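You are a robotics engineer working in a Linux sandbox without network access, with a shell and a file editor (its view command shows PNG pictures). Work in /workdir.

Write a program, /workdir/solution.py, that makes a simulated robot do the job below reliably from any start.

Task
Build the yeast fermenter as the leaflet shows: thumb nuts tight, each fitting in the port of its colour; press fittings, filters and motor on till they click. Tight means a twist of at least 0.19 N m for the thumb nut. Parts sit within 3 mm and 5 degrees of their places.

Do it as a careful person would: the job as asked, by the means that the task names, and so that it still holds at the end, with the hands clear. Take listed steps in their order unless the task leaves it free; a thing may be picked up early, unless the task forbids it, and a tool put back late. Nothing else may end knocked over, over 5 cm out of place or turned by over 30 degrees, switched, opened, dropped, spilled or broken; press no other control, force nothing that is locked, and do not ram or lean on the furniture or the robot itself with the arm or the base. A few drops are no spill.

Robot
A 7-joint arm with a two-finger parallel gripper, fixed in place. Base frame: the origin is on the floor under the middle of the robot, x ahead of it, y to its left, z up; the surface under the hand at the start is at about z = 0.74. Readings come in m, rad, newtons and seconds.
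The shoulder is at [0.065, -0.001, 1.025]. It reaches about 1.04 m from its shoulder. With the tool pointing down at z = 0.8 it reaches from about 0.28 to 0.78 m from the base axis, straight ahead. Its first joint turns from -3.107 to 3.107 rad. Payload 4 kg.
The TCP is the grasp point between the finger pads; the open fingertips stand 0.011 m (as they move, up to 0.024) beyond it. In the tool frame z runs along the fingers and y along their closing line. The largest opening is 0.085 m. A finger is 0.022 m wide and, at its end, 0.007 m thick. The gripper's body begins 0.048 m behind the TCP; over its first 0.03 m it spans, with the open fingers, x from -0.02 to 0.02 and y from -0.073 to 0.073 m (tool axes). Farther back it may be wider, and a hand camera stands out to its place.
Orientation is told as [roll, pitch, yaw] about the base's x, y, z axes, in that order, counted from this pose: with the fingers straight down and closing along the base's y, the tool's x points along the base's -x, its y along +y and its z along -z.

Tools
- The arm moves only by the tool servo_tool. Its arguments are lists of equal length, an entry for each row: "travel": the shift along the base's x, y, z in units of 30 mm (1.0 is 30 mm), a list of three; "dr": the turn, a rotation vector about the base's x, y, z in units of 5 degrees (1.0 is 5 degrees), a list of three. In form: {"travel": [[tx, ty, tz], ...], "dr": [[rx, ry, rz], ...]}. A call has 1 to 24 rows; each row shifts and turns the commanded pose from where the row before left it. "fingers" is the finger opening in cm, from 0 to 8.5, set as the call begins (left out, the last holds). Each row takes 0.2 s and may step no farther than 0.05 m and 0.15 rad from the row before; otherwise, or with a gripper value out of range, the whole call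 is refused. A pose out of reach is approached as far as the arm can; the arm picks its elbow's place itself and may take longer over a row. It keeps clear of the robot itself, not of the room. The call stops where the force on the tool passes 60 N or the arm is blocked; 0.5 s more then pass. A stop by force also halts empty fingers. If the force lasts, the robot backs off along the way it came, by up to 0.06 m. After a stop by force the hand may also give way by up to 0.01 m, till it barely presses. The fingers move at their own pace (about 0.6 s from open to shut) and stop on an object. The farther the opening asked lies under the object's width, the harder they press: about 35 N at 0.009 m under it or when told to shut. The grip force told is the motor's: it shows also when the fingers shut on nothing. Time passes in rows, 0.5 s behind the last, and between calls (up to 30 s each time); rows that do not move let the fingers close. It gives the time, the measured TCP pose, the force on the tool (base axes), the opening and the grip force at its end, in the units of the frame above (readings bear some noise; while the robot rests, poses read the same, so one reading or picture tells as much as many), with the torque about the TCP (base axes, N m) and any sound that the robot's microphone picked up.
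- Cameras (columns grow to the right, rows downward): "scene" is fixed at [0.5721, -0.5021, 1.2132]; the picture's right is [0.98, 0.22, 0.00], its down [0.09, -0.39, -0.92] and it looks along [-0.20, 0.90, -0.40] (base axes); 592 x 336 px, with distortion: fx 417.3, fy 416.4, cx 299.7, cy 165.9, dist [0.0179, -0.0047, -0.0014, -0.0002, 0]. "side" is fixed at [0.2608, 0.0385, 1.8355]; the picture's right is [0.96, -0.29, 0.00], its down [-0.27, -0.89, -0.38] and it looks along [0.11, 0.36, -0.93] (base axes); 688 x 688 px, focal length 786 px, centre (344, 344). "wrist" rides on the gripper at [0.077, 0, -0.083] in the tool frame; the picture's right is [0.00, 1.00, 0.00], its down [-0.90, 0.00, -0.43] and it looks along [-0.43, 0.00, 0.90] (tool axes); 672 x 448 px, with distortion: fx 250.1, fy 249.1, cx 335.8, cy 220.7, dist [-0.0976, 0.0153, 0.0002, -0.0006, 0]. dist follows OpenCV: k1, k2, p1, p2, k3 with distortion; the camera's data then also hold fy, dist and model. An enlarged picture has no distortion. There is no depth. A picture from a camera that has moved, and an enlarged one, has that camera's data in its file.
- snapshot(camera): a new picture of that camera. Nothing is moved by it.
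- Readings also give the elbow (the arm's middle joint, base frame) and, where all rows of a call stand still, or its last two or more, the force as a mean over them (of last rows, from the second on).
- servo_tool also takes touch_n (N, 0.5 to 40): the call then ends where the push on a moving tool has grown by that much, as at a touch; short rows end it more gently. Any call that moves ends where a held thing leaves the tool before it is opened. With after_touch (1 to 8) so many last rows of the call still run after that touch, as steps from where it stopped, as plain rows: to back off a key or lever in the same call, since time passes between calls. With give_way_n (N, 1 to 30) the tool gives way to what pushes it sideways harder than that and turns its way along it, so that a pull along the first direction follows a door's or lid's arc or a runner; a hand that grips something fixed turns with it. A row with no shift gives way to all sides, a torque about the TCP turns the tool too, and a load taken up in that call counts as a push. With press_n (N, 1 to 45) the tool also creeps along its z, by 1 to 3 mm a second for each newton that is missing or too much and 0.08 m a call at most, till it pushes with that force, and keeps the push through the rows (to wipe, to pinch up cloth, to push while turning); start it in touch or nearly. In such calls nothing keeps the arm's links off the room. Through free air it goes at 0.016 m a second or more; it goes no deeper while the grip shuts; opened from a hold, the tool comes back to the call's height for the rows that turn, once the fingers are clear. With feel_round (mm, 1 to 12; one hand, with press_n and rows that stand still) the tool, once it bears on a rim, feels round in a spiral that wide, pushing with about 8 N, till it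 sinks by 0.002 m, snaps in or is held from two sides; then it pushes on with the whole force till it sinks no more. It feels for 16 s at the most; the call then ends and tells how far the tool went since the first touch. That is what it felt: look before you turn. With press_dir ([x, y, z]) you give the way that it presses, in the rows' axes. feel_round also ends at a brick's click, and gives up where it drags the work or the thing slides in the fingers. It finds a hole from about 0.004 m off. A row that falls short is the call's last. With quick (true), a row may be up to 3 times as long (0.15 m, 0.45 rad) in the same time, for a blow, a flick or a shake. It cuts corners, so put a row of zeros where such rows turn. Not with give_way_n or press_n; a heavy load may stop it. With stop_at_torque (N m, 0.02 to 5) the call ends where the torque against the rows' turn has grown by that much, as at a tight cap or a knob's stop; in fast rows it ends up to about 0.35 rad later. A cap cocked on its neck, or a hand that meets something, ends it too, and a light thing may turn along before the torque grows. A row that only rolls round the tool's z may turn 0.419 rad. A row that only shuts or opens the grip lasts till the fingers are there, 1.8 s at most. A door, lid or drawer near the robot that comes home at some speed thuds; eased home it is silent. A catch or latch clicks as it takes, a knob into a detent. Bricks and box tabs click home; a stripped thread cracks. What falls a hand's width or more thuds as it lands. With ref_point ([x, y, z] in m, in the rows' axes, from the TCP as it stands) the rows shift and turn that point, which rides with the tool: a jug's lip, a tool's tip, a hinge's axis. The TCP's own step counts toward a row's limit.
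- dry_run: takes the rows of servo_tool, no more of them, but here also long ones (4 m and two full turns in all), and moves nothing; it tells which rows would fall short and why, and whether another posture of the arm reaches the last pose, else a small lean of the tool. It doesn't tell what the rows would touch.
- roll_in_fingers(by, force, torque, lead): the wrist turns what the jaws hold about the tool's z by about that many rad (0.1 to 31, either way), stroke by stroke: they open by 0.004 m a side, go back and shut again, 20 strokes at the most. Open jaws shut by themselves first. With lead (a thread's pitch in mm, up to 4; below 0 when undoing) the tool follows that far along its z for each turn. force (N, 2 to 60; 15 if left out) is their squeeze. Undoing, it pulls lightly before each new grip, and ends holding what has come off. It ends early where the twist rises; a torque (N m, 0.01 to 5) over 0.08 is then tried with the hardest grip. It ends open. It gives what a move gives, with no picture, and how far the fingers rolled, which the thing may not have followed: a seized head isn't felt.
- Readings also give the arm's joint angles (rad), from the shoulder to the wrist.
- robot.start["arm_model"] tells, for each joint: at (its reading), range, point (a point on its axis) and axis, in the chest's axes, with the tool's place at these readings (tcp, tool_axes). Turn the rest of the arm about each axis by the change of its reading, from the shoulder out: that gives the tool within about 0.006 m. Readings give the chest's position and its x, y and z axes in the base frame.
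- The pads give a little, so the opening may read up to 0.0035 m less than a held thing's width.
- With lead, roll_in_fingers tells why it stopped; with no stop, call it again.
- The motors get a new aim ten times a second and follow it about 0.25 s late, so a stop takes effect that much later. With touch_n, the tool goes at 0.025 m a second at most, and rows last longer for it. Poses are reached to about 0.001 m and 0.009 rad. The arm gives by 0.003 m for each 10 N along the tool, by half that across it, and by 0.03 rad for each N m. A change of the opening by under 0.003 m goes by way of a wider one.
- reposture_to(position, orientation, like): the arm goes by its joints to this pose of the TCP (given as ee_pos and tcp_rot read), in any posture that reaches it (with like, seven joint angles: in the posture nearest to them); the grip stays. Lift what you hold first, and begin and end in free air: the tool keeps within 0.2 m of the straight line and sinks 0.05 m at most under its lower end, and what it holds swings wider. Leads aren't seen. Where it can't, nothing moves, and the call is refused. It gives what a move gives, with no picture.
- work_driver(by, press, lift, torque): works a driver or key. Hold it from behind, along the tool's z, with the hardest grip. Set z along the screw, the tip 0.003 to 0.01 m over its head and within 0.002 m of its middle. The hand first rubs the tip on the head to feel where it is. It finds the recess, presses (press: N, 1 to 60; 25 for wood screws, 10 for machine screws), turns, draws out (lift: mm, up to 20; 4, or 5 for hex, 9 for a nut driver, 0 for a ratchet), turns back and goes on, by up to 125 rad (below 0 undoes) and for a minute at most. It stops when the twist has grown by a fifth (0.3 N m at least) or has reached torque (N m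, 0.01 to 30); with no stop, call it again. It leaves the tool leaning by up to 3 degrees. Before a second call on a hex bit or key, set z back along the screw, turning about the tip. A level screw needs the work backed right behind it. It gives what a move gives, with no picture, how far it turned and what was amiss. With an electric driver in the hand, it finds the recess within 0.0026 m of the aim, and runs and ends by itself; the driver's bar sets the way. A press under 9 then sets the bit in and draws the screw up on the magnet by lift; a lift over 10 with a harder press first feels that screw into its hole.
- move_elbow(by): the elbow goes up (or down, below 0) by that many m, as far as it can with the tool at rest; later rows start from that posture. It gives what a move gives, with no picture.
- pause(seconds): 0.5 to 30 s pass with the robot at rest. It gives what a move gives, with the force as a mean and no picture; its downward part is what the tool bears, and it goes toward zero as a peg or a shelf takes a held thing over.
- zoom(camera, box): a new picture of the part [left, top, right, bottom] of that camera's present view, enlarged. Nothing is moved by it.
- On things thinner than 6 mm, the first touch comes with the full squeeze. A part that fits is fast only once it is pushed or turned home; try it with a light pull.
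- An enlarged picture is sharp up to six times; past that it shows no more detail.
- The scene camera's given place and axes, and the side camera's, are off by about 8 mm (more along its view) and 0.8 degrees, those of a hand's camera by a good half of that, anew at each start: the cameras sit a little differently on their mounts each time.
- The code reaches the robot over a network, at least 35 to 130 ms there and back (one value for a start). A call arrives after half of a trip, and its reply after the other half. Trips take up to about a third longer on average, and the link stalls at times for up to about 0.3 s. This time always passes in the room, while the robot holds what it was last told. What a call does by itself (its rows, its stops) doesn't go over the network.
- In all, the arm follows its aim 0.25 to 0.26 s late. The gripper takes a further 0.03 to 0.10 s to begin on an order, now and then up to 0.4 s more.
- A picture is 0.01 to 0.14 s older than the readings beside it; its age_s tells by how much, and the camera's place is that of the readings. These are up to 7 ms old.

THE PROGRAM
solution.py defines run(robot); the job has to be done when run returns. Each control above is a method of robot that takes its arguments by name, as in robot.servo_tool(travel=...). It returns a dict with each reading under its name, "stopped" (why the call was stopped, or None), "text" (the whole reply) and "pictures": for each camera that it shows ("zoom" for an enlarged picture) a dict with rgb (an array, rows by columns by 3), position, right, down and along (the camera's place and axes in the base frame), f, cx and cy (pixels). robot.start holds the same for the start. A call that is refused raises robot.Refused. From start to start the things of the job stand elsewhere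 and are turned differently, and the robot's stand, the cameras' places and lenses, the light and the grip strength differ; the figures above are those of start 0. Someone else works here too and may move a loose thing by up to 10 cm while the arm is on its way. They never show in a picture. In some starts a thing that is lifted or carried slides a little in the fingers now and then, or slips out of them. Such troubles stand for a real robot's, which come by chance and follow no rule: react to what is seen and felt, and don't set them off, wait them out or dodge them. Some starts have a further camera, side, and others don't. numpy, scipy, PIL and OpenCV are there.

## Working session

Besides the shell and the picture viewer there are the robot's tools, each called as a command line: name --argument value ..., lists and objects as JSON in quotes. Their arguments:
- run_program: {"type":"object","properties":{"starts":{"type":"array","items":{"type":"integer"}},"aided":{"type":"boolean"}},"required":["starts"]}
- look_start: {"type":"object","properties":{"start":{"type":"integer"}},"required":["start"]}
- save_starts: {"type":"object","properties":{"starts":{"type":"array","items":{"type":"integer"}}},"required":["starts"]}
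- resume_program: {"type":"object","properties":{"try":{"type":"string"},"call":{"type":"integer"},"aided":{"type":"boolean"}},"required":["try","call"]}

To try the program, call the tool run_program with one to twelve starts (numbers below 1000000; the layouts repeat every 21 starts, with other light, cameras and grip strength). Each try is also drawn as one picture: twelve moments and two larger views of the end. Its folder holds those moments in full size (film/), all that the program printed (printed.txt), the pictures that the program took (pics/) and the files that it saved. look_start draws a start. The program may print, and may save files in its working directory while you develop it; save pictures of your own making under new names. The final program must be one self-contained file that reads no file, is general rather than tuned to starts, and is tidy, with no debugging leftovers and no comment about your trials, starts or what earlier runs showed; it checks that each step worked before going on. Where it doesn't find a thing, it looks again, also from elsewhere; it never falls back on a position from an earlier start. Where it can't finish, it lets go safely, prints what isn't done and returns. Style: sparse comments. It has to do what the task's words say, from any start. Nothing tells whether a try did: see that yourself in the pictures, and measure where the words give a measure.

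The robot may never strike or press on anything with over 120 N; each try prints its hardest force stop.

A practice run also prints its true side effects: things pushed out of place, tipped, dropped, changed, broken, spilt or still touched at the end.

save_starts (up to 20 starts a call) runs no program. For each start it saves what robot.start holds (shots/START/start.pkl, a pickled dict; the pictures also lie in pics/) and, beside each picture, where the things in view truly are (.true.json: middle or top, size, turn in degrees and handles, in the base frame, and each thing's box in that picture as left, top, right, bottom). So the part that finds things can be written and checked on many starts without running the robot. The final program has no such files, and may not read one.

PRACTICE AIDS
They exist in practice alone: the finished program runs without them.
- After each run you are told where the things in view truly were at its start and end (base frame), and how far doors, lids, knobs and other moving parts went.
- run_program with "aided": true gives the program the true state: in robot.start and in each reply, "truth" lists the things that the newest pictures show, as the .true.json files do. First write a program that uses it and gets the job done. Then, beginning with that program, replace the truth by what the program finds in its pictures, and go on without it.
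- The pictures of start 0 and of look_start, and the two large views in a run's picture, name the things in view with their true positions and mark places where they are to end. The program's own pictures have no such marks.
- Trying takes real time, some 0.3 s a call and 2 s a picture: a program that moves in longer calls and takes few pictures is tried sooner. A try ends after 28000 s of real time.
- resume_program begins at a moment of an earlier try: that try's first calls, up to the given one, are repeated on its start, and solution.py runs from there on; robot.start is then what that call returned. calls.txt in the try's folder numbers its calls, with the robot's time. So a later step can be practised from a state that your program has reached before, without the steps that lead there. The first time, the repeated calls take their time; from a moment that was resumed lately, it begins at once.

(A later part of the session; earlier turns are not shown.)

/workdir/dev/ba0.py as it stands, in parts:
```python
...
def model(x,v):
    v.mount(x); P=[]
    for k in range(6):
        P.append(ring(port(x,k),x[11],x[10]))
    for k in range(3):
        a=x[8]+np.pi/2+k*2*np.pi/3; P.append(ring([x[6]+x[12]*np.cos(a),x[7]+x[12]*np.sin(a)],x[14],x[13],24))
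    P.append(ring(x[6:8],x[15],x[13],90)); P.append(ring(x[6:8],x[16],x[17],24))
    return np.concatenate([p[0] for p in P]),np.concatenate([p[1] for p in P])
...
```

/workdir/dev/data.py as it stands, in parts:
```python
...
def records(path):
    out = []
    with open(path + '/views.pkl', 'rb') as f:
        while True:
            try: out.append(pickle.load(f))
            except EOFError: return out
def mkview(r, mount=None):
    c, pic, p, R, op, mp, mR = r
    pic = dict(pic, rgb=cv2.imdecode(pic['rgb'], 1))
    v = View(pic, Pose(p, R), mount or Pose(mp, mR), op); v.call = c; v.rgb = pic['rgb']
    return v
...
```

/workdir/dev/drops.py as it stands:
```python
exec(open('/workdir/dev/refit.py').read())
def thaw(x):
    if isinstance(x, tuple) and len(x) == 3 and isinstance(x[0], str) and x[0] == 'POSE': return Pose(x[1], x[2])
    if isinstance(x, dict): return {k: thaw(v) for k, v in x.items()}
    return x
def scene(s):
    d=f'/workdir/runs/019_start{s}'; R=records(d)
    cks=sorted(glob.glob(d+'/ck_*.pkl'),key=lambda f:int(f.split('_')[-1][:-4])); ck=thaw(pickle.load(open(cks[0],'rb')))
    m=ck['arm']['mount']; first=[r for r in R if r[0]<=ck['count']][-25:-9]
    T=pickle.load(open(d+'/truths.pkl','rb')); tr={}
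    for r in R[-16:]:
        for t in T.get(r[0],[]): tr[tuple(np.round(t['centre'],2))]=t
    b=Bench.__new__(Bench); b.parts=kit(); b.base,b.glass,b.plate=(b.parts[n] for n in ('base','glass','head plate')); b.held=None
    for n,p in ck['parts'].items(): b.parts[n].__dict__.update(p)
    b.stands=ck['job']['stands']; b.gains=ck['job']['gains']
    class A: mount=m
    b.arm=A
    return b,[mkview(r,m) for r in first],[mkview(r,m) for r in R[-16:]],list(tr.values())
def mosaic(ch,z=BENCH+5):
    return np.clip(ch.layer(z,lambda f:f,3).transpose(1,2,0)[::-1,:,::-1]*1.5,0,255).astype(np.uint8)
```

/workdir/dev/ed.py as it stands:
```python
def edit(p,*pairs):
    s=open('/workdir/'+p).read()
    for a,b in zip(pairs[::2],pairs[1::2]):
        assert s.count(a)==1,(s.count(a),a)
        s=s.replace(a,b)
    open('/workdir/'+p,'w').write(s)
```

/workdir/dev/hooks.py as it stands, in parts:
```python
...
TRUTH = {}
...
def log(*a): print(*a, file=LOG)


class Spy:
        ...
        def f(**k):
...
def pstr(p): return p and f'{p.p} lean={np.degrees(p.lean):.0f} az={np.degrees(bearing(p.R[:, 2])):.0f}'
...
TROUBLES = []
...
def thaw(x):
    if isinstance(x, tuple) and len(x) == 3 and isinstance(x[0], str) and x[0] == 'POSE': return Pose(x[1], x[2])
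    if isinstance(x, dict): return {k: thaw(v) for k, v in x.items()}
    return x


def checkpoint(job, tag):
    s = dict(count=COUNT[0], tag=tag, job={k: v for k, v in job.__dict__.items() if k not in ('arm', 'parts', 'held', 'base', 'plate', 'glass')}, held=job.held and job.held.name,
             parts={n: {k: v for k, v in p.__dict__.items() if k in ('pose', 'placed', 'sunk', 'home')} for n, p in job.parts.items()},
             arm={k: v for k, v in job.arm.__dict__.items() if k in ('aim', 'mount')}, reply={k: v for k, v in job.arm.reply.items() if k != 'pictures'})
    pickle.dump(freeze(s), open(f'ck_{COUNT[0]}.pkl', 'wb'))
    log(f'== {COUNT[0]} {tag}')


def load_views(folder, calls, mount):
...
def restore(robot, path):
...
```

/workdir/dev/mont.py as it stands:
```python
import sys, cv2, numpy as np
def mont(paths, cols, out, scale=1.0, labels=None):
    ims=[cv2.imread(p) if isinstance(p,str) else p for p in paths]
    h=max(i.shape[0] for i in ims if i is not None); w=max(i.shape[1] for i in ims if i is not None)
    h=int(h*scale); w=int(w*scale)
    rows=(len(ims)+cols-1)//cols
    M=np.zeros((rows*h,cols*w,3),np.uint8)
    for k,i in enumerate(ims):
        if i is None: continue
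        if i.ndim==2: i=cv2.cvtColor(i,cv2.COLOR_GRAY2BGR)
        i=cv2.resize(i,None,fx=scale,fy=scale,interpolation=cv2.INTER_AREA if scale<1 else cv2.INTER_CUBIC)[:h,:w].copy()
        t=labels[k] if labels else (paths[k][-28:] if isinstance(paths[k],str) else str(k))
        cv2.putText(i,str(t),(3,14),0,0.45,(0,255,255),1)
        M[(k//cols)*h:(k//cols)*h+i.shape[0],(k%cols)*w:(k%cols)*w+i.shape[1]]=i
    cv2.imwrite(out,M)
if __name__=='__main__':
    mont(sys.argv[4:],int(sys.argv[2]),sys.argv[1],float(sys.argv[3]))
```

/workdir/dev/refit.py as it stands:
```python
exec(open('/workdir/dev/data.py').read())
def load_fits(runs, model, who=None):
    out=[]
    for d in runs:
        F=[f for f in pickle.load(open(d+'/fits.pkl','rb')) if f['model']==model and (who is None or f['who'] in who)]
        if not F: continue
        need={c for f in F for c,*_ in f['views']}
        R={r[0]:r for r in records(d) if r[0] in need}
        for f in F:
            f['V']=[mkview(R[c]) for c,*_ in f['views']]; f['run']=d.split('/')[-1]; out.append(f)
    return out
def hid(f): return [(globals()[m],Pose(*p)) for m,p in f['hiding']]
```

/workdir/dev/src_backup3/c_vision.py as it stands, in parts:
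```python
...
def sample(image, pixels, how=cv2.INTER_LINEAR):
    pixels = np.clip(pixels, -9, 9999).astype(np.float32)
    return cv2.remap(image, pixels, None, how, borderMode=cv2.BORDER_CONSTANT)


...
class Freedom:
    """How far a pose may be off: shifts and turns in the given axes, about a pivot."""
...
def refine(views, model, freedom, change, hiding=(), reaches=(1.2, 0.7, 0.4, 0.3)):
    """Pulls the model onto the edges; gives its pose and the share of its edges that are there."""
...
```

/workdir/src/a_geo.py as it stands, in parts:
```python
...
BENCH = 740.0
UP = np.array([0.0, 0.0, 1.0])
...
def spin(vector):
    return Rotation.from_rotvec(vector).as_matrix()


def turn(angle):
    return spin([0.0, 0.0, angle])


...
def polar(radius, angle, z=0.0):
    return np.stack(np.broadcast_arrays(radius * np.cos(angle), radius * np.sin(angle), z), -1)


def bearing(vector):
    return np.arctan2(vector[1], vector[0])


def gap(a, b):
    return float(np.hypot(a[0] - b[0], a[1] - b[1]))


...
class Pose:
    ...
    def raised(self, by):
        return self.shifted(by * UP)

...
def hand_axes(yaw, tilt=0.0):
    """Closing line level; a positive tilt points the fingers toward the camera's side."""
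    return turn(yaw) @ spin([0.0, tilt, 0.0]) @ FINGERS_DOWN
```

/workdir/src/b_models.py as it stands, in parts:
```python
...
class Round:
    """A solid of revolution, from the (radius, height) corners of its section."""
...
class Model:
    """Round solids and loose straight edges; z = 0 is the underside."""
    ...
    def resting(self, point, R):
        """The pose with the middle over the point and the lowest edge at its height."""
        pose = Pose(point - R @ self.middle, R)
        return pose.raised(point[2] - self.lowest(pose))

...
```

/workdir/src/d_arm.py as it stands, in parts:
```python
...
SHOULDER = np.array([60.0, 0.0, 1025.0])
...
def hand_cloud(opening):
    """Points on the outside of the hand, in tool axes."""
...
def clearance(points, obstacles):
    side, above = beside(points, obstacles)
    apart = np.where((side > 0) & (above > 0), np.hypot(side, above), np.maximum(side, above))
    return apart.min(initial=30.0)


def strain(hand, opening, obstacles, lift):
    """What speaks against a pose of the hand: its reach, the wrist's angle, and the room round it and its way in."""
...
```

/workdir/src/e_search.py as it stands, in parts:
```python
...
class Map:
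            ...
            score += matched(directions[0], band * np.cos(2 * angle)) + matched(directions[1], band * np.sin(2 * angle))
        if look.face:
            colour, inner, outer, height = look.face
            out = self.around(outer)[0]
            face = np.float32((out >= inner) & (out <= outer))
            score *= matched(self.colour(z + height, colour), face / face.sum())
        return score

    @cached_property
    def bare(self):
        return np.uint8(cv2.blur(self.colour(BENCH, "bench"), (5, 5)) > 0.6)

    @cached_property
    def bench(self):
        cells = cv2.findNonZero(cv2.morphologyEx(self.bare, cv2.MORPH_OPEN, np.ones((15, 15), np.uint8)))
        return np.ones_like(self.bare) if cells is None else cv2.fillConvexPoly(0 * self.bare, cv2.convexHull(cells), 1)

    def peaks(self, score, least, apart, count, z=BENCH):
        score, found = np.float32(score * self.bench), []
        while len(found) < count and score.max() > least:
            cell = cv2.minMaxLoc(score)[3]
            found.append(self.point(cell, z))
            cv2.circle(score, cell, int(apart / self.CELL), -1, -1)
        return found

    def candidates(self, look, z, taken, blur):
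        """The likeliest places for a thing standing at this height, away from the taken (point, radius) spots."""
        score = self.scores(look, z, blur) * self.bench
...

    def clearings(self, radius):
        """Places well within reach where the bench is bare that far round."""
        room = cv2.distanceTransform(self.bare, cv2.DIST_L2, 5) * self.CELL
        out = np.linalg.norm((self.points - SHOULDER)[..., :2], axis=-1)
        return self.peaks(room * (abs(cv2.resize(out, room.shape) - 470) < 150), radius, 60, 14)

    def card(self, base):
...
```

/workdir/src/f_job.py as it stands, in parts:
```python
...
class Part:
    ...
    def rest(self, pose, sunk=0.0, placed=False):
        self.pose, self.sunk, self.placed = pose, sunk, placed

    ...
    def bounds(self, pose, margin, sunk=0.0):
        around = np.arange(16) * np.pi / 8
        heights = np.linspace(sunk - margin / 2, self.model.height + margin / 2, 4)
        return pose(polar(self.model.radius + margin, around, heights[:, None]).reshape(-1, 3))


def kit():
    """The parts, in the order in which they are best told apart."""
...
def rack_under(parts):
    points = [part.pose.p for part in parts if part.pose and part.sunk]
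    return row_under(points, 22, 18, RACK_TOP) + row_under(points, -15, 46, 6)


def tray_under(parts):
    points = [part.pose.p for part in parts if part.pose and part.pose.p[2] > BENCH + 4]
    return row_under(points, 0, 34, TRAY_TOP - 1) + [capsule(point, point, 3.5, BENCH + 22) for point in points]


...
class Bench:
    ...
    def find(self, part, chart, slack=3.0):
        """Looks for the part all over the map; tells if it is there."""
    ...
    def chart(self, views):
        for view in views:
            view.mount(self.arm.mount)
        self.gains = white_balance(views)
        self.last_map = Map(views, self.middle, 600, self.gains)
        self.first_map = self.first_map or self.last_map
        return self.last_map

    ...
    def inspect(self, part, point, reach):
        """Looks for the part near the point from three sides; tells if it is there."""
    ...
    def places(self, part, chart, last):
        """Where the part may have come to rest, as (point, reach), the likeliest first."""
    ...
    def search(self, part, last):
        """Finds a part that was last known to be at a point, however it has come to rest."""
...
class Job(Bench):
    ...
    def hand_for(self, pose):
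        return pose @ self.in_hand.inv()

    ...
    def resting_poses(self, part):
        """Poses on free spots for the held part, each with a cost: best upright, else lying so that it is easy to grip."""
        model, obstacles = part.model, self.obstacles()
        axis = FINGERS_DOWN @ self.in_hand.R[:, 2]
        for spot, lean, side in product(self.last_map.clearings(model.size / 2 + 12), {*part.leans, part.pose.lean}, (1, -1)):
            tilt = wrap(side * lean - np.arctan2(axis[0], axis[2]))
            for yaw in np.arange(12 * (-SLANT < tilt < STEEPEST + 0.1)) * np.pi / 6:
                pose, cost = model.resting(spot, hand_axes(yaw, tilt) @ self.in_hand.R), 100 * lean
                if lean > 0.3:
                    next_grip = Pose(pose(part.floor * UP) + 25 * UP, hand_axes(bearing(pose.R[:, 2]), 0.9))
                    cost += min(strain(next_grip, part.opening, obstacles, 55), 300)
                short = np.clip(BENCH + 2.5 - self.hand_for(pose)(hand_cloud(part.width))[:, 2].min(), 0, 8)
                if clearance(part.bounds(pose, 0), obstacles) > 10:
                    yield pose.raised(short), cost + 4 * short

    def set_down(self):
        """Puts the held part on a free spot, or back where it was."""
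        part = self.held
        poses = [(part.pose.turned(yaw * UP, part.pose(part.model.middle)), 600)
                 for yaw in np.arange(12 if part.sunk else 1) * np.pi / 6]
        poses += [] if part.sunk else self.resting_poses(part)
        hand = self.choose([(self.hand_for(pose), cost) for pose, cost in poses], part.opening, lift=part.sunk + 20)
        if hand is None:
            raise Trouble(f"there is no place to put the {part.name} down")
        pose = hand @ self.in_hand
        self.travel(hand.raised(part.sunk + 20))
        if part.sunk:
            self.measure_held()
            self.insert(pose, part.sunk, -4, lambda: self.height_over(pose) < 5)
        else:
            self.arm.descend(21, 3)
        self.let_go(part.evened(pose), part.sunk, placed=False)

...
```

```bash
cd /workdir; cat > dev/t3.py <<'E'
exec(open('/workdir/dev/drops.py').read())
ims=[]
for s in (2,4):
    b,first,after,tr=scene(s)
    b.middle=b.base.pose.p+polar(20,bearing(b.base.pose.p-SHOULDER)); b.first_map=None
    ch=b.chart(first); m=mosaic(ch).copy()
    m[ch.bare[::-1]>0]//=2
    for p in ch.clearings(28):
        c=((p-ch.corner)[:2]/ch.CELL).astype(int); cv2.circle(m,(int(c[0]),ch.size-1-int(c[1])),5,(0,0,255),-1)
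    ims.append(m[:,130:830])
cv2.imwrite('dev/m1.png',np.hstack(ims))
E
python3 dev/t3.py; grep DROP runs/019_start*/log.txt | cut -c15-130
```

```text
10/log.txt:DROP shaft h=171 [489.99 296.97] (93, [0.544, 0.373, 0.746], 92) ['heard: thudtime_s: 139.7']
10/log.txt:DROP lower impeller h=72 [426.69 208.72] (1, [0.426, 0.208, 0.755], 0) []
10/log.txt:DROP spacer h=121 [435.51 270.84] (94, [0.443, 0.365, 0.747], 90) ['heard: thudtime_s: 180.8']
10/log.txt:DROP nut 1 h=170 [230.82 368.79] (159, [0.253, 0.526, 0.008], 0) ['heard: thud, thud, thudtime_s: 201.9']
10/log.txt:DROP nut 2 h=25 [533.44 470.81] (13, [0.527, 0.482, 0.751], 52) []
10/log.txt:DROP nut 3 h=170 [395.52 610.84] (146, [0.336, 0.744, 0.752], 90) ['heard: thudtime_s: 246.3']
10/log.txt:DROP plug h=25 [476.72 362.5 ] None []
10/log.txt:DROP condenser h=169 [485.34 335.26] (36, [0.476, 0.37, 0.751], 90) ['heard: thudtime_s: 290.0']
10/log.txt:DROP orange filter h=169 [497.9  167.26] None ['heard: thudtime_s: 312.2']
10/log.txt:DROP blue filter h=25 [458.29 230.71] None []
10/log.txt:DROP red probe h=69 [493.74 429.79] (62, [0.436, 0.407, 0.769], 86) []
10/log.txt:DROP sparger h=170 [619.2  353.97] (121, [0.72, 0.287, 0.753], 88) ['heard: thud, thudtime_s: 375.4']
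10/log.txt:DROP motor h=70 [564.86 199.16] None []
10/log.txt:DROP gasket h=44 [158.1 556.8] (3, [0.155, 0.556, 0.757], 9) []
2/log.txt:DROP shaft h=120 [532.92 289.63] (110, [0.427, 0.26, 0.746], 92) ['heard: thudtime_s: 133.2']
2/log.txt:DROP lower impeller h=171 [465.35 221.66] (8, [0.469, 0.229, 0.755], 0) ['heard: thudtime_s: 153.7']
2/log.txt:DROP spacer h=71 [545.13 150.08] (51, [0.574, 0.192, 0.747], 90) []
2/log.txt:DROP nut 1 h=116 [384.88 519.31] (1, [0.386, 0.519, 0.748], 0) ['heard: thudtime_s: 197.6']
2/log.txt:DROP nut 2 h=168 [388.95 250.53] (97, [0.378, 0.154, 0.748], 0) ['heard: thudtime_s: 219.1']
2/log.txt:DROP nut 3 h=71 [389.08 189.91] (14, [0.387, 0.176, 0.748], 180) []
2/log.txt:DROP plug h=67 [528.37 314.22] None []
2/log.txt:DROP condenser h=169 [571.13 259.28] (82, [0.593, 0.18, 0.751], 90) ['heard: thudtime_s: 279.9']
2/log.txt:DROP orange filter h=119 [548.52 202.5 ] None ['heard: thudtime_s: 302.6']
2/log.txt:DROP blue filter h=33 [540.36 200.84] None []
2/log.txt:DROP red probe h=134 [606.86 371.02] (55, [0.552, 0.364, 0.766], 76) []
2/log.txt:DROP sparger h=166 [629.31 313.04] (71, [0.561, 0.331, 0.761], 82) ['heard: thudtime_s: 364.8']
2/log.txt:DROP motor h=123 [561.28  25.87] None ['heard: thud, thud, thudtime_s: 385.5']
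2/log.txt:DROP gasket h=70 [220.9  532.63] (12, [0.211, 0.526, 0.76], 13) []
2/log.txt:DROP cage h=135 [293.22 629.58] (166, [0.233, 0.475, 0.055], 90) ['heard: thud, thudtime_s: 433.2']
4/log.txt:DROP shaft h=120 [538.01 230.71] (113, [0.489, 0.129, 0.746], 92) []
4/log.txt:DROP lower impeller h=159 [482.63 186.72] (1, [0.484, 0.187, 0.747], 0) ['heard: thudtime_s: 154.5']
4/log.txt:DROP spacer h=170 [531.32  83.92] (174, [0.701, 0.045, 0.747], 90) ['heard: thudtime_s: 177.6']
4/log.txt:DROP nut 1 h=169 [420.33 180.86] (1, [0.421, 0.181, 0.748], 0) ['heard: thudtime_s: 197.9']
4/log.txt:DROP nut 2 h=169 [369.02 235.57] (75, [0.421, 0.181, 0.748], 0) ['heard: thud, thud, thudtime_s: 217.4']
4/log.txt:DROP nut 3 h=24 [372.96 161.51] (9, [0.364, 0.163, 0.748], 0) []
4/log.txt:DROP plug h=69 [553.   216.72] None []
4/log.txt:DROP condenser h=44 [571.47 194.64] (61, [0.632, 0.189, 0.751], 90) []
4/log.txt:DROP orange filter h=173 [612.06 -32.39] None ['heard: thudtime_s: 322.6']
4/log.txt:DROP blue filter h=171 [542.85  88.17] None ['heard: thudtime_s: 343.4']
4/log.txt:DROP red probe h=171 [561.63 270.29] (44, [0.521, 0.254, 0.748], 88) ['heard: thudtime_s: 363.9']
4/log.txt:DROP sparger h=172 [677.01 174.89] (101, [0.622, 0.09, 0.748], 88) ['heard: thudtime_s: 385.2']
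4/log.txt:DROP motor h=24 [733.43 292.89] None []
4/log.txt:DROP gasket h=168 [262.77 410.03] (18, [0.269, 0.427, 0.76], 13) []
4/log.txt:DROP cage h=134 [230.12 619.51] (212, [0.023, 0.576, 0.793], 90) ['heard: thudtime_s: 452.9']
8/log.txt:DROP shaft h=172 [493.89 -50.36] (75, [0.564, -0.076, 0.746], 92) ['heard: thudtime_s: 131.0']
8/log.txt:DROP lower impeller h=35 [ 410.86 -147.  ] (0, [0.411, -0.147, 0.755], 0) []
8/log.txt:DROP spacer h=169 [ 415.7  -183.59] (21, [0.412, -0.204, 0.755], 90) ['heard: thudtime_s: 177.3']
8/log.txt:DROP nut 1 h=120 [347.75   6.94] (52, [0.327, 0.055, 0.748], 0) ['heard: thudtime_s: 195.9']
8/log.txt:DROP nut 2 h=71 [344.2   55.68] (12, [0.341, 0.044, 0.748], 0) []
8/log.txt:DROP nut 3 h=121 [619.62   3.39] (120, [0.621, 0.123, 0.751], 52) ['heard: thudtime_s: 235.7']
8/log.txt:DROP plug h=43 [ 508.99 -105.66] None []
8/log.txt:DROP condenser h=170 [501.67 -85.23] (36, [0.466, -0.083, 0.751], 90) ['heard: thudtime_s: 278.4']
8/log.txt:DROP orange filter h=61 [ 406.48 -301.24] None []
8/log.txt:DROP blue filter h=119 [456.09 -92.27] None ['heard: thudtime_s: 320.4']
8/log.txt:DROP yellow probe h=120 [587.95 -84.78] (14, [0.574, -0.082, 0.752], 92) ['heard: thudtime_s: 340.9']
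8/log.txt:DROP green probe h=25 [588.08 -46.13] (38, [0.576, -0.082, 0.751], 92) []
8/log.txt:DROP motor h=170 [417.51 -60.13] None ['heard: thud, thud, thud, thudtime_s: 383.7']
8/log.txt:DROP gasket h=170 [434.91 241.89] (11, [0.432, 0.252, 0.755], 8) []
8/log.txt:DROP cage h=136 [531.88 303.18] (1059, [0.709, 1.347, 0.055], 90) ['heard: thud, thud, thud, thudtime_s: 4
```

View /workdir/dev/m1.png

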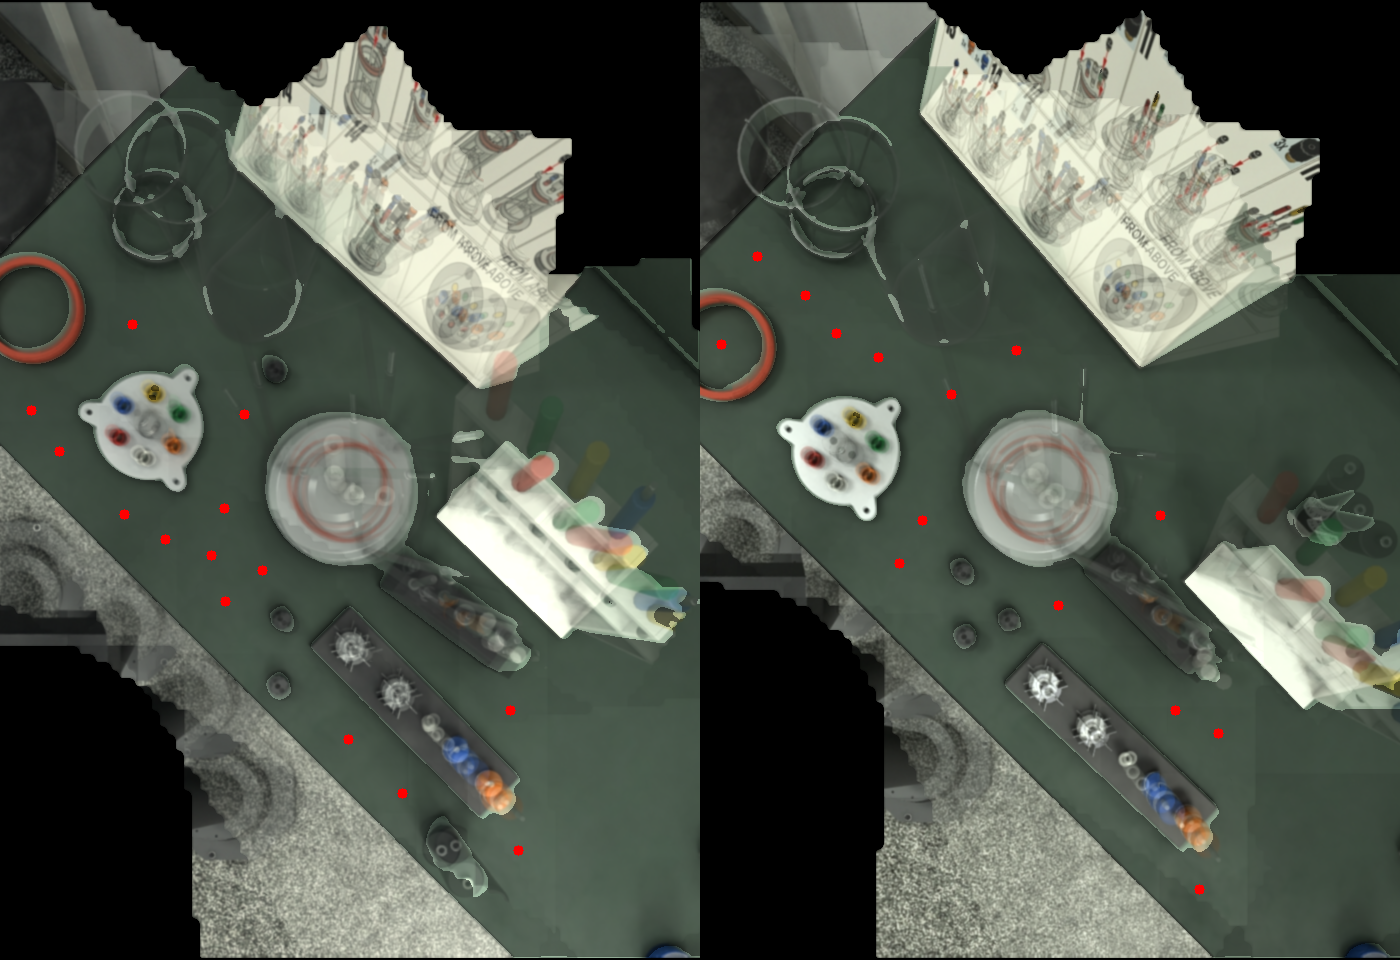

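```bash
cd /workdir; cat > dev/t2.py <<'E'
exec(open('/workdir/dev/ed.py').read())
edit('src/e_search.py','''    def clearings(self, radius):
        """Places well within reach where the bench is bare that far round."""
        room = cv2.distanceTransform(self.bare, cv2.DIST_L2, 5) * self.CELL
        out = np.linalg.norm((self.points - SHOULDER)[..., :2], axis=-1)
        return self.peaks(room * (abs(cv2.resize(out, room.shape) - 470) < 150), radius, 60, 14)
''','''    @cached_property
    def room(self):
        return cv2.distanceTransform(self.bare, cv2.DIST_L2, 5) * self.CELL

    def room_round(self, points):
        return sample(self.room, (points - self.corner)[None, :, :2] / self.CELL).min()

    def clearings(self, radius):
        """Places well within reach where the bench is bare that far round."""
        out = np.linalg.norm((self.points - SHOULDER)[..., :2], axis=-1)
        return self.peaks(self.room * (abs(cv2.resize(out, self.room.shape) - 480) < 160), radius, 50, 18)
''')
edit('src/f_job.py','clearings(model.size / 2 + 12)','clearings(model.radius + 12)',
'''                pose, cost = model.resting(spot, hand_axes(yaw, tilt) @ self.in_hand.R), 100 * lean
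                if lean > 0.3:
                    next_grip = Pose(pose(part.floor * UP) + 25 * UP, hand_axes(bearing(pose.R[:, 2]), 0.9))
                    cost += min(strain(next_grip, part.opening, obstacles, 55), 300)
                short = np.clip(BENCH + 2.5 - self.hand_for(pose)(hand_cloud(part.width))[:, 2].min(), 0, 8)
                if clearance(part.bounds(pose, 0), obstacles) > 10:
                    yield pose.raised(short), cost + 4 * short
''','''                pose = model.resting(spot, hand_axes(yaw, tilt) @ self.in_hand.R)
                room = min(self.last_map.room_round(part.bounds(pose, 0)), clearance(part.bounds(pose, 0), obstacles))
                if room > 8:
                    short = np.clip(BENCH + 2.5 - self.hand_for(pose)(hand_cloud(part.width))[:, 2].min(), 0, 8)
                    next_grip = Pose(pose(part.floor * UP) + 25 * UP, hand_axes(bearing(pose.R[:, 2]), 0.9 * (lean > 0.3)))
                    yield pose.raised(short), 100 * lean + 4 * short - room + min(strain(next_grip, part.opening, obstacles, 55), 200)
''',"for pose, cost in poses], part.opening, lift=part.sunk + 20)","for pose, cost in poses], part.opening, lift=part.sunk + 20)")
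E
python3 dev/t2.py; cat > dev/exp12.py <<'E'
def run(robot):
    truth = robot.start.get('truth')
    import glob
    now = np.array(robot.start['ee_pos']) * 1000
    best = None
    for s in (2, 4, 8, 10):
        d = f'/workdir/runs/019_start{s}'
        cks = sorted(glob.glob(d + '/ck_*.pkl'), key=lambda f: int(f.split('_')[-1][:-4]))
        e = thaw(pickle.load(open(cks[-1], 'rb')))
        if gap(np.array(e['reply']['ee_pos']) * 1000, now) < 2: best = d, cks
    d, cks = best
    robot = Spy(robot)
    first = thaw(pickle.load(open(cks[0], 'rb')))
    job, _ = restore(robot, cks[-1])
    calls = []
    with open(d + '/views.pkl', 'rb') as f:
        with suppress(EOFError):
            while True: calls.append(pickle.load(f)[0])
    job.middle = job.base.pose.p + polar(20, bearing(job.base.pose.p - SHOULDER))
    job.chart(load_views(d, [c for c in calls if c <= first['count']][-25:-9], job.arm.mount))
    after = load_views(d, calls[-16:], job.arm.mount)
    homes = kit()
    for n, p in first['parts'].items(): homes[n].__dict__.update(p)
    job.stands += tray_under([homes[n] for n in ("lower impeller", "upper impeller", "spacer", "orange filter", "blue filter")])
    job.stands += rack_under([homes[n] for n in ("red probe", "green probe", "yellow probe", "sparger")])[1:]
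    survey = job.survey
    job.survey = lambda shift=0: after
    lost = {}
    for l in open(d + '/log.txt'):
        if l.startswith('DROP'):
            name = re.match(r'DROP (.*) h=', l).group(1)
            job.parts[name].rest(None)
            if l.count('thud') < 2 or name == 'sparger':
                lost[name] = np.array([float(x) for x in re.search(r'\[(.*?)\]', l).group(1).split()] + [BENCH])
    for name, at in lost.items():
        log('== search', name)
        t = time.time()
        part = job.parts[name]
        chart = job.chart(after)
        try:
            ok = job.find(part, chart) and not part.sunk and job.inspect(part, part.pose.p, 12)
            if not ok:
                part.rest(None)
                ok = any(job.inspect(part, *p) for p, _ in zip(job.places(part, chart, at), range(7)))
        except Trouble: ok = None
        log('SEARCHED', name, ok, pstr(part.pose), f'{time.time() - t:.0f}s')
    del job.survey
    checkpoint(job, 'shaft')
    pickle.dump(TRUTH, open('truths.pkl', 'wb'))
    print('done', TROUBLES[:4])
E
python3 dev/build.py dev/exp12.py
```

```text
(no output)
```

resume_program --try "019_start4" --call 232 --aided true

```text
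start 4: the program ran to its end; ended at 2570 s after 519 calls; force stops 0; side effects: ferm cage on the floor; picture: runs/021_start4/film.png
truly, at the start (base frame, m): stirrer shaft middle [0.548, 0.219, 0.811], turned -45.0 degrees; impeller middle [0.46, 0.085, 0.755], turned -43.0 degrees; impeller middle [0.518, 0.031, 0.755], turned -43.0 degrees; spacer sleeve middle [0.562, -0.01, 0.762], turned -43.0 degrees; glass cylinder middle [0.332, 0.566, 0.8], turned -21.0 degrees; baffle cage middle [0.197, 0.666, 0.79], turned -123.0 degrees; rim gasket middle [0.059, 0.502, 0.746], turned 140.0 degrees; head plate middle [0.222, 0.381, 0.754], turned -46.0 degrees; thumb nut middle [0.358, 0.224, 0.748], turned 51.0 degrees; thumb nut middle [0.416, 0.164, 0.748], turned 44.0 degrees; thumb nut middle [0.363, 0.143, 0.748], turned -121.0 degrees; acidity probe middle [0.685, 0.21, 0.829], turned -47.0 degrees; oxygen probe middle [0.719, 0.174, 0.829], turned -47.0 degrees; temperature probe middle [0.753, 0.137, 0.829], turned -47.0 degrees; sparger tube middle [0.788, 0.101, 0.829], turned -47.0 degrees; condenser middle [0.587, 0.18, 0.792], turned -45.0 degrees
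truly, at the end (base frame, m): stirrer shaft middle [0.492, 0.136, 0.746], turned -148.0 degrees; impeller middle [0.459, 0.086, 0.755], turned -43.0 degrees; impeller middle [0.47, 0.213, 0.747], turned -31.0 degrees; spacer sleeve middle [0.56, 0.002, 0.755], turned 71.0 degrees; glass cylinder middle [0.332, 0.566, 0.8], turned -21.0 degrees; baffle cage middle [0.437, -1.485, 0.053], turned 95.0 degrees; rim gasket middle [0.263, 0.422, 0.76], turned 149.0 degrees; head plate middle [0.222, 0.381, 0.754], turned -46.0 degrees; thumb nut middle [0.271, 0.313, 0.748], turned 113.0 degrees; thumb nut middle [0.502, 0.218, 0.752], turned 119.0 degrees; thumb nut middle [0.36, 0.177, 0.752], turned -120.0 degrees; acidity probe middle [0.49, 0.251, 0.769], turned -21.0 degrees; oxygen probe middle [0.719, 0.174, 0.829], turned -47.0 degrees; temperature probe middle [0.753, 0.138, 0.829], turned -47.0 degrees; sparger tube middle [0.636, 0.012, 0.752], turned 86.0 degrees; condenser middle [0.574, 0.196, 0.814], turned -49.0 degrees
done []
```

```bash
cd /workdir; grep -E "^ inspect|SEARCHED|TROUBLE" runs/021_start4/log.txt | cut -c1-190
```

```text
 inspect shaft [522.   252.81 740.  ] True [449.91 195.79 759.4 ] lean=80 az=55 merit=1.03 err=[ -3.94 114.25  25.03] ttilt=92
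SEARCHED shaft True [449.91 195.79 759.4 ] lean=80 az=55 28s
 inspect lower impeller [483.44 185.78 740.  ] False [483.44 185.78 740.  ] lean=0 az=0 
 inspect lower impeller [483.52 185.81 740.  ] False None 
 inspect lower impeller [483.65 127.56 740.  ] False None 
 inspect lower impeller [663.23 212.79 740.  ] False None 
 inspect lower impeller [185.39 432.4  740.  ] False None 
 inspect lower impeller [867.56  95.57 740.  ] False None 
 inspect lower impeller [179.13 428.53 740.  ] False None 
 inspect lower impeller [174.87 425.95 740.  ] False None 
SEARCHED lower impeller False None 435s
 inspect spacer [ 967.32 -146.19  748.  ] False [ 967.32 -146.19  748.  ] lean=0 az=0 
 inspect spacer [526.25  79.16 740.  ] False None 
 inspect spacer [482.6  185.83 740.  ] False None 
 inspect spacer [667.45  61.54 740.  ] False None 
 inspect spacer [630.58 199.87 740.  ] False None 
 inspect spacer [630.58 199.71 740.  ] False None 
 inspect spacer [479.33 256.2  740.  ] False None 
 inspect spacer [721.31  63.69 740.  ] False None 
SEARCHED spacer False None 275s
 inspect nut 1 [363.33 163.35 740.  ] True [367.05 172.97 752.92] lean=89 az=150 merit=1.20 err=[-0.1   0.08  1.03] ttilt=90
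SEARCHED nut 1 True [367.05 172.97 752.92] lean=89 az=150 30s
 inspect nut 3 [420.27 181.2  740.  ] False [420.27 181.2  740.  ] lean=0 az=0 
 inspect nut 3 [419.58 180.75 740.  ] False None 
 inspect nut 3 [477.36 236.78 740.  ] False None 
 inspect nut 3 [522.93 258.13 740.  ] False None 
 inspect nut 3 [494.57 114.51 740.  ] False None 
 inspect nut 3 [539.6   50.67 740.  ] False None 
 inspect nut 3 [257.33 385.59 740.  ] True [259.36 378.24 745.15] lean=45 az=145 merit=1.01 err=[-16.44  68.61   2.96] ttilt=180
SEARCHED nut 3 True [259.36 378.24 745.15] lean=45 az=145 251s
 inspect plug [482.15 187.13 740.  ] False None 
 inspect plug [654.39 221.57 740.  ] False None 
 inspect plug [645.07 300.54 740.  ] False None 
 inspect plug [222.81 378.28 740.  ] False None 
 inspect plug [199.73 415.58 740.  ] False None 
 inspect plug [452.4  325.33 765.  ] False None 
 inspect plug [261.13 341.06 740.  ] False None 
SEARCHED plug False None 326s
 inspect condenser [629.03 198.14 740.  ] False None 
 inspect condenser [633.75 192.24 740.  ] False None 
 inspect condenser [584.75  83.65 740.  ] False None 
 inspect condenser [671.99 101.81 740.  ] False None 
 inspect condenser [587.93  79.89 740.  ] False None 
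 inspect condenser [468.26  95.59 740.  ] False None 
 inspect condenser [586.53  81.96 740.  ] False None 
SEARCHED condenser False None 193s
 inspect orange filter [663.49  70.43 740.  ] False None 
 inspect orange filter [661.53  72.79 740.  ] False None 
 inspect orange filter [661.47  72.75 740.  ] False None 
 inspect orange filter [660.65  73.24 740.  ] False None 
 inspect orange filter [452.4  325.33 765.  ] False None 
 inspect orange filter [240.32 343.94 740.  ] False None 
 inspect orange filter [240.42 349.77 740.  ] False None 
SEARCHED orange filter False None 700s
 inspect blue filter [513.03  77.03 740.  ] False None 
 inspect blue filter [512.84  78.75 740.  ] False None 
 inspect blue filter [512.84  78.71 740.  ] False None 
 inspect blue filter [512.96  78.92 740.  ] False None 
 inspect blue filter [452.4  325.33 765.  ] False None 
 inspect blue filter [573.96  72.19 740.  ] False None 
 inspect blue filter [188.2  400.97 740.  ] False None 
SEARCHED blue filter False None 721s
 inspect red probe [520.63 255.46 740.  ] True [527.72 305.88 778.28] lean=97 az=-124 merit=1.34 err=[ 0.42 -0.18  1.14] ttilt=97
SEARCHED red probe True [527.72 305.88 778.28] lean=97 az=-124 42s
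 inspect sparger [621.44  91.54 740.  ] False None 
 inspect sparger [621.46  91.53 740.  ] False None 
 inspect sparger [452.4  325.33 765.  ] False None 
 inspect sparger [629.21  97.63 740.  ] False None 
 inspect sparger [484.17 131.47 740.  ] False None 
 inspect sparger [483.26 132.48 740.  ] False None 
 inspect sparger [488.85 124.47 740.  ] False None 
SEARCHED sparger False None 327s
 inspect motor [743.59 283.56 740.  ] True [734.9  280.04 740.  ] lean=0 az=0 merit=1.77 
SEARCHED motor True [734.9  280.04 740.  ] lean=0 az=0 26s
 inspect gasket [269.   427.72 740.  ] True [262.03 420.71 754.81] lean=13 az=46 merit=2.92 err=[-0.02 -0.3   0.65] ttilt=13
SEARCHED gasket True [262.03 420.71 754.81] lean=13 az=46 21s
 inspect cage [192.89 383.31 740.  ] False None 
 inspect cage [452.4  325.33 765.  ] False None 
 inspect cage [ 565.48 -110.28  740.  ] False None 
 inspect cage [703.21 236.32 740.  ] False None 
 inspect cage [540.9  217.13 740.  ] False None 
 inspect cage [497.99 166.   740.  ] False None 
 inspect cage [700.68 216.08 740.  ] False None 
SEARCHED cage False None 427s
```

```bash
cd /workdir; ls runs/021_start4/insp_*; python3 dev/mont.py dev/m1.png 1 0.6 $(ls runs/021_start4/insp_* | head -4)
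```

```text
runs/021_start4/insp_238.jpg
runs/021_start4/insp_379.jpg
runs/021_start4/insp_440.jpg
runs/021_start4/insp_647.jpg
runs/021_start4/insp_698.jpg
runs/021_start4/insp_705.jpg
```

View /workdir/dev/m1.png

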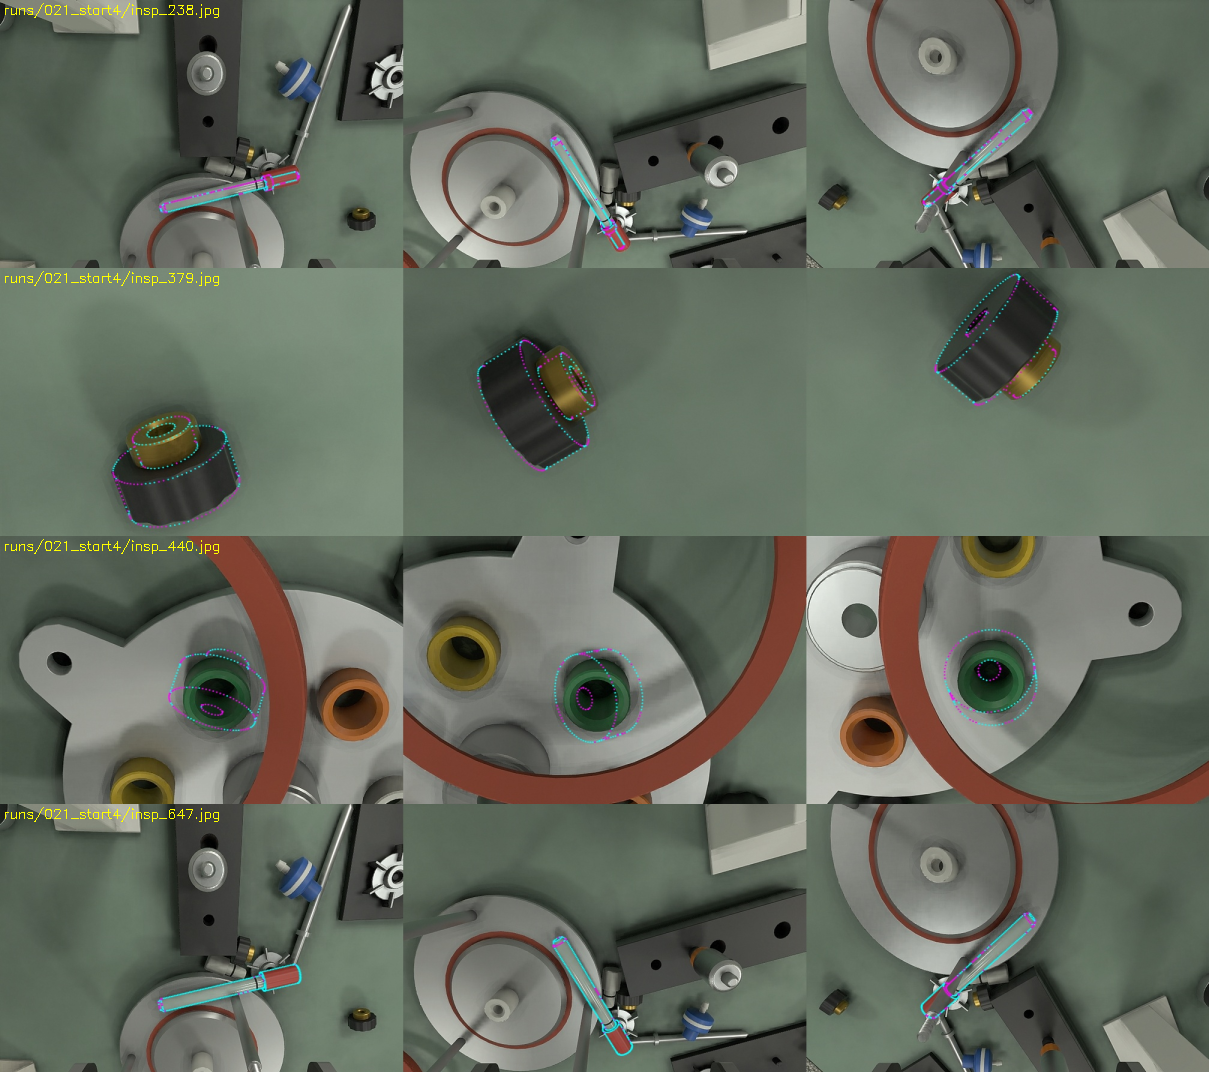

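```bash
cd /workdir; cat > dev/t3.py <<'E'
exec(open('/workdir/dev/refit.py').read())
R={r[0]:r for r in records('runs/021_start4')}
cs=[c for c in R if c<=379][-3:]; V=[mkview(R[c]) for c in cs]
p0=Pose([367.05,172.97,752.92],turn(np.radians(150))@spin([0,np.radians(89),0]))
for rc,z0,zb,r,rh in ((6.5,0,5.8,13,3.2),(7,0,5.8,13,3.2),(7,-.5,5.8,13,3.2),(7,-.5,5.5,13,3.2),(7,0,5.5,13,3.2),(7,-.5,5.5,12.8,3.2),(7,-.5,5.5,13,3.0),(7,-1,5.5,13,3.2)):
    M=Model(Round([(rh,z0),(rc,z0),(rc,zb),(r,zb),(r,16.5),(rh,16.5)]))
    p,s=refine(V,M,Freedom(p0,[3,3,3,.1,.1,.1]),np.zeros(6)); print(rc,z0,zb,r,rh,round(s,2),p(M.middle),np.degrees(p.lean).round(1))
E
python3 dev/t3.py
```

```text
6.5 0 5.8 13 3.2 0.66 [359.89 177.09 751.93] 89.4
7 0 5.8 13 3.2 0.67 [359.93 177.1  751.87] 89.2
7 -0.5 5.8 13 3.2 0.68 [359.89 177.13 751.82] 90.0
7 -0.5 5.5 13 3.2 0.7 [359.87 177.2  751.6 ] 90.3
7 0 5.5 13 3.2 0.66 [359.86 177.17 751.88] 89.6
7 -0.5 5.5 12.8 3.2 0.69 [359.86 177.22 751.79] 90.3
7 -0.5 5.5 13 3.0 0.69 [359.86 177.18 751.64] 90.3
7 -1 5.5 13 3.2 0.68 [359.71 177.32 751.69] 89.2
```

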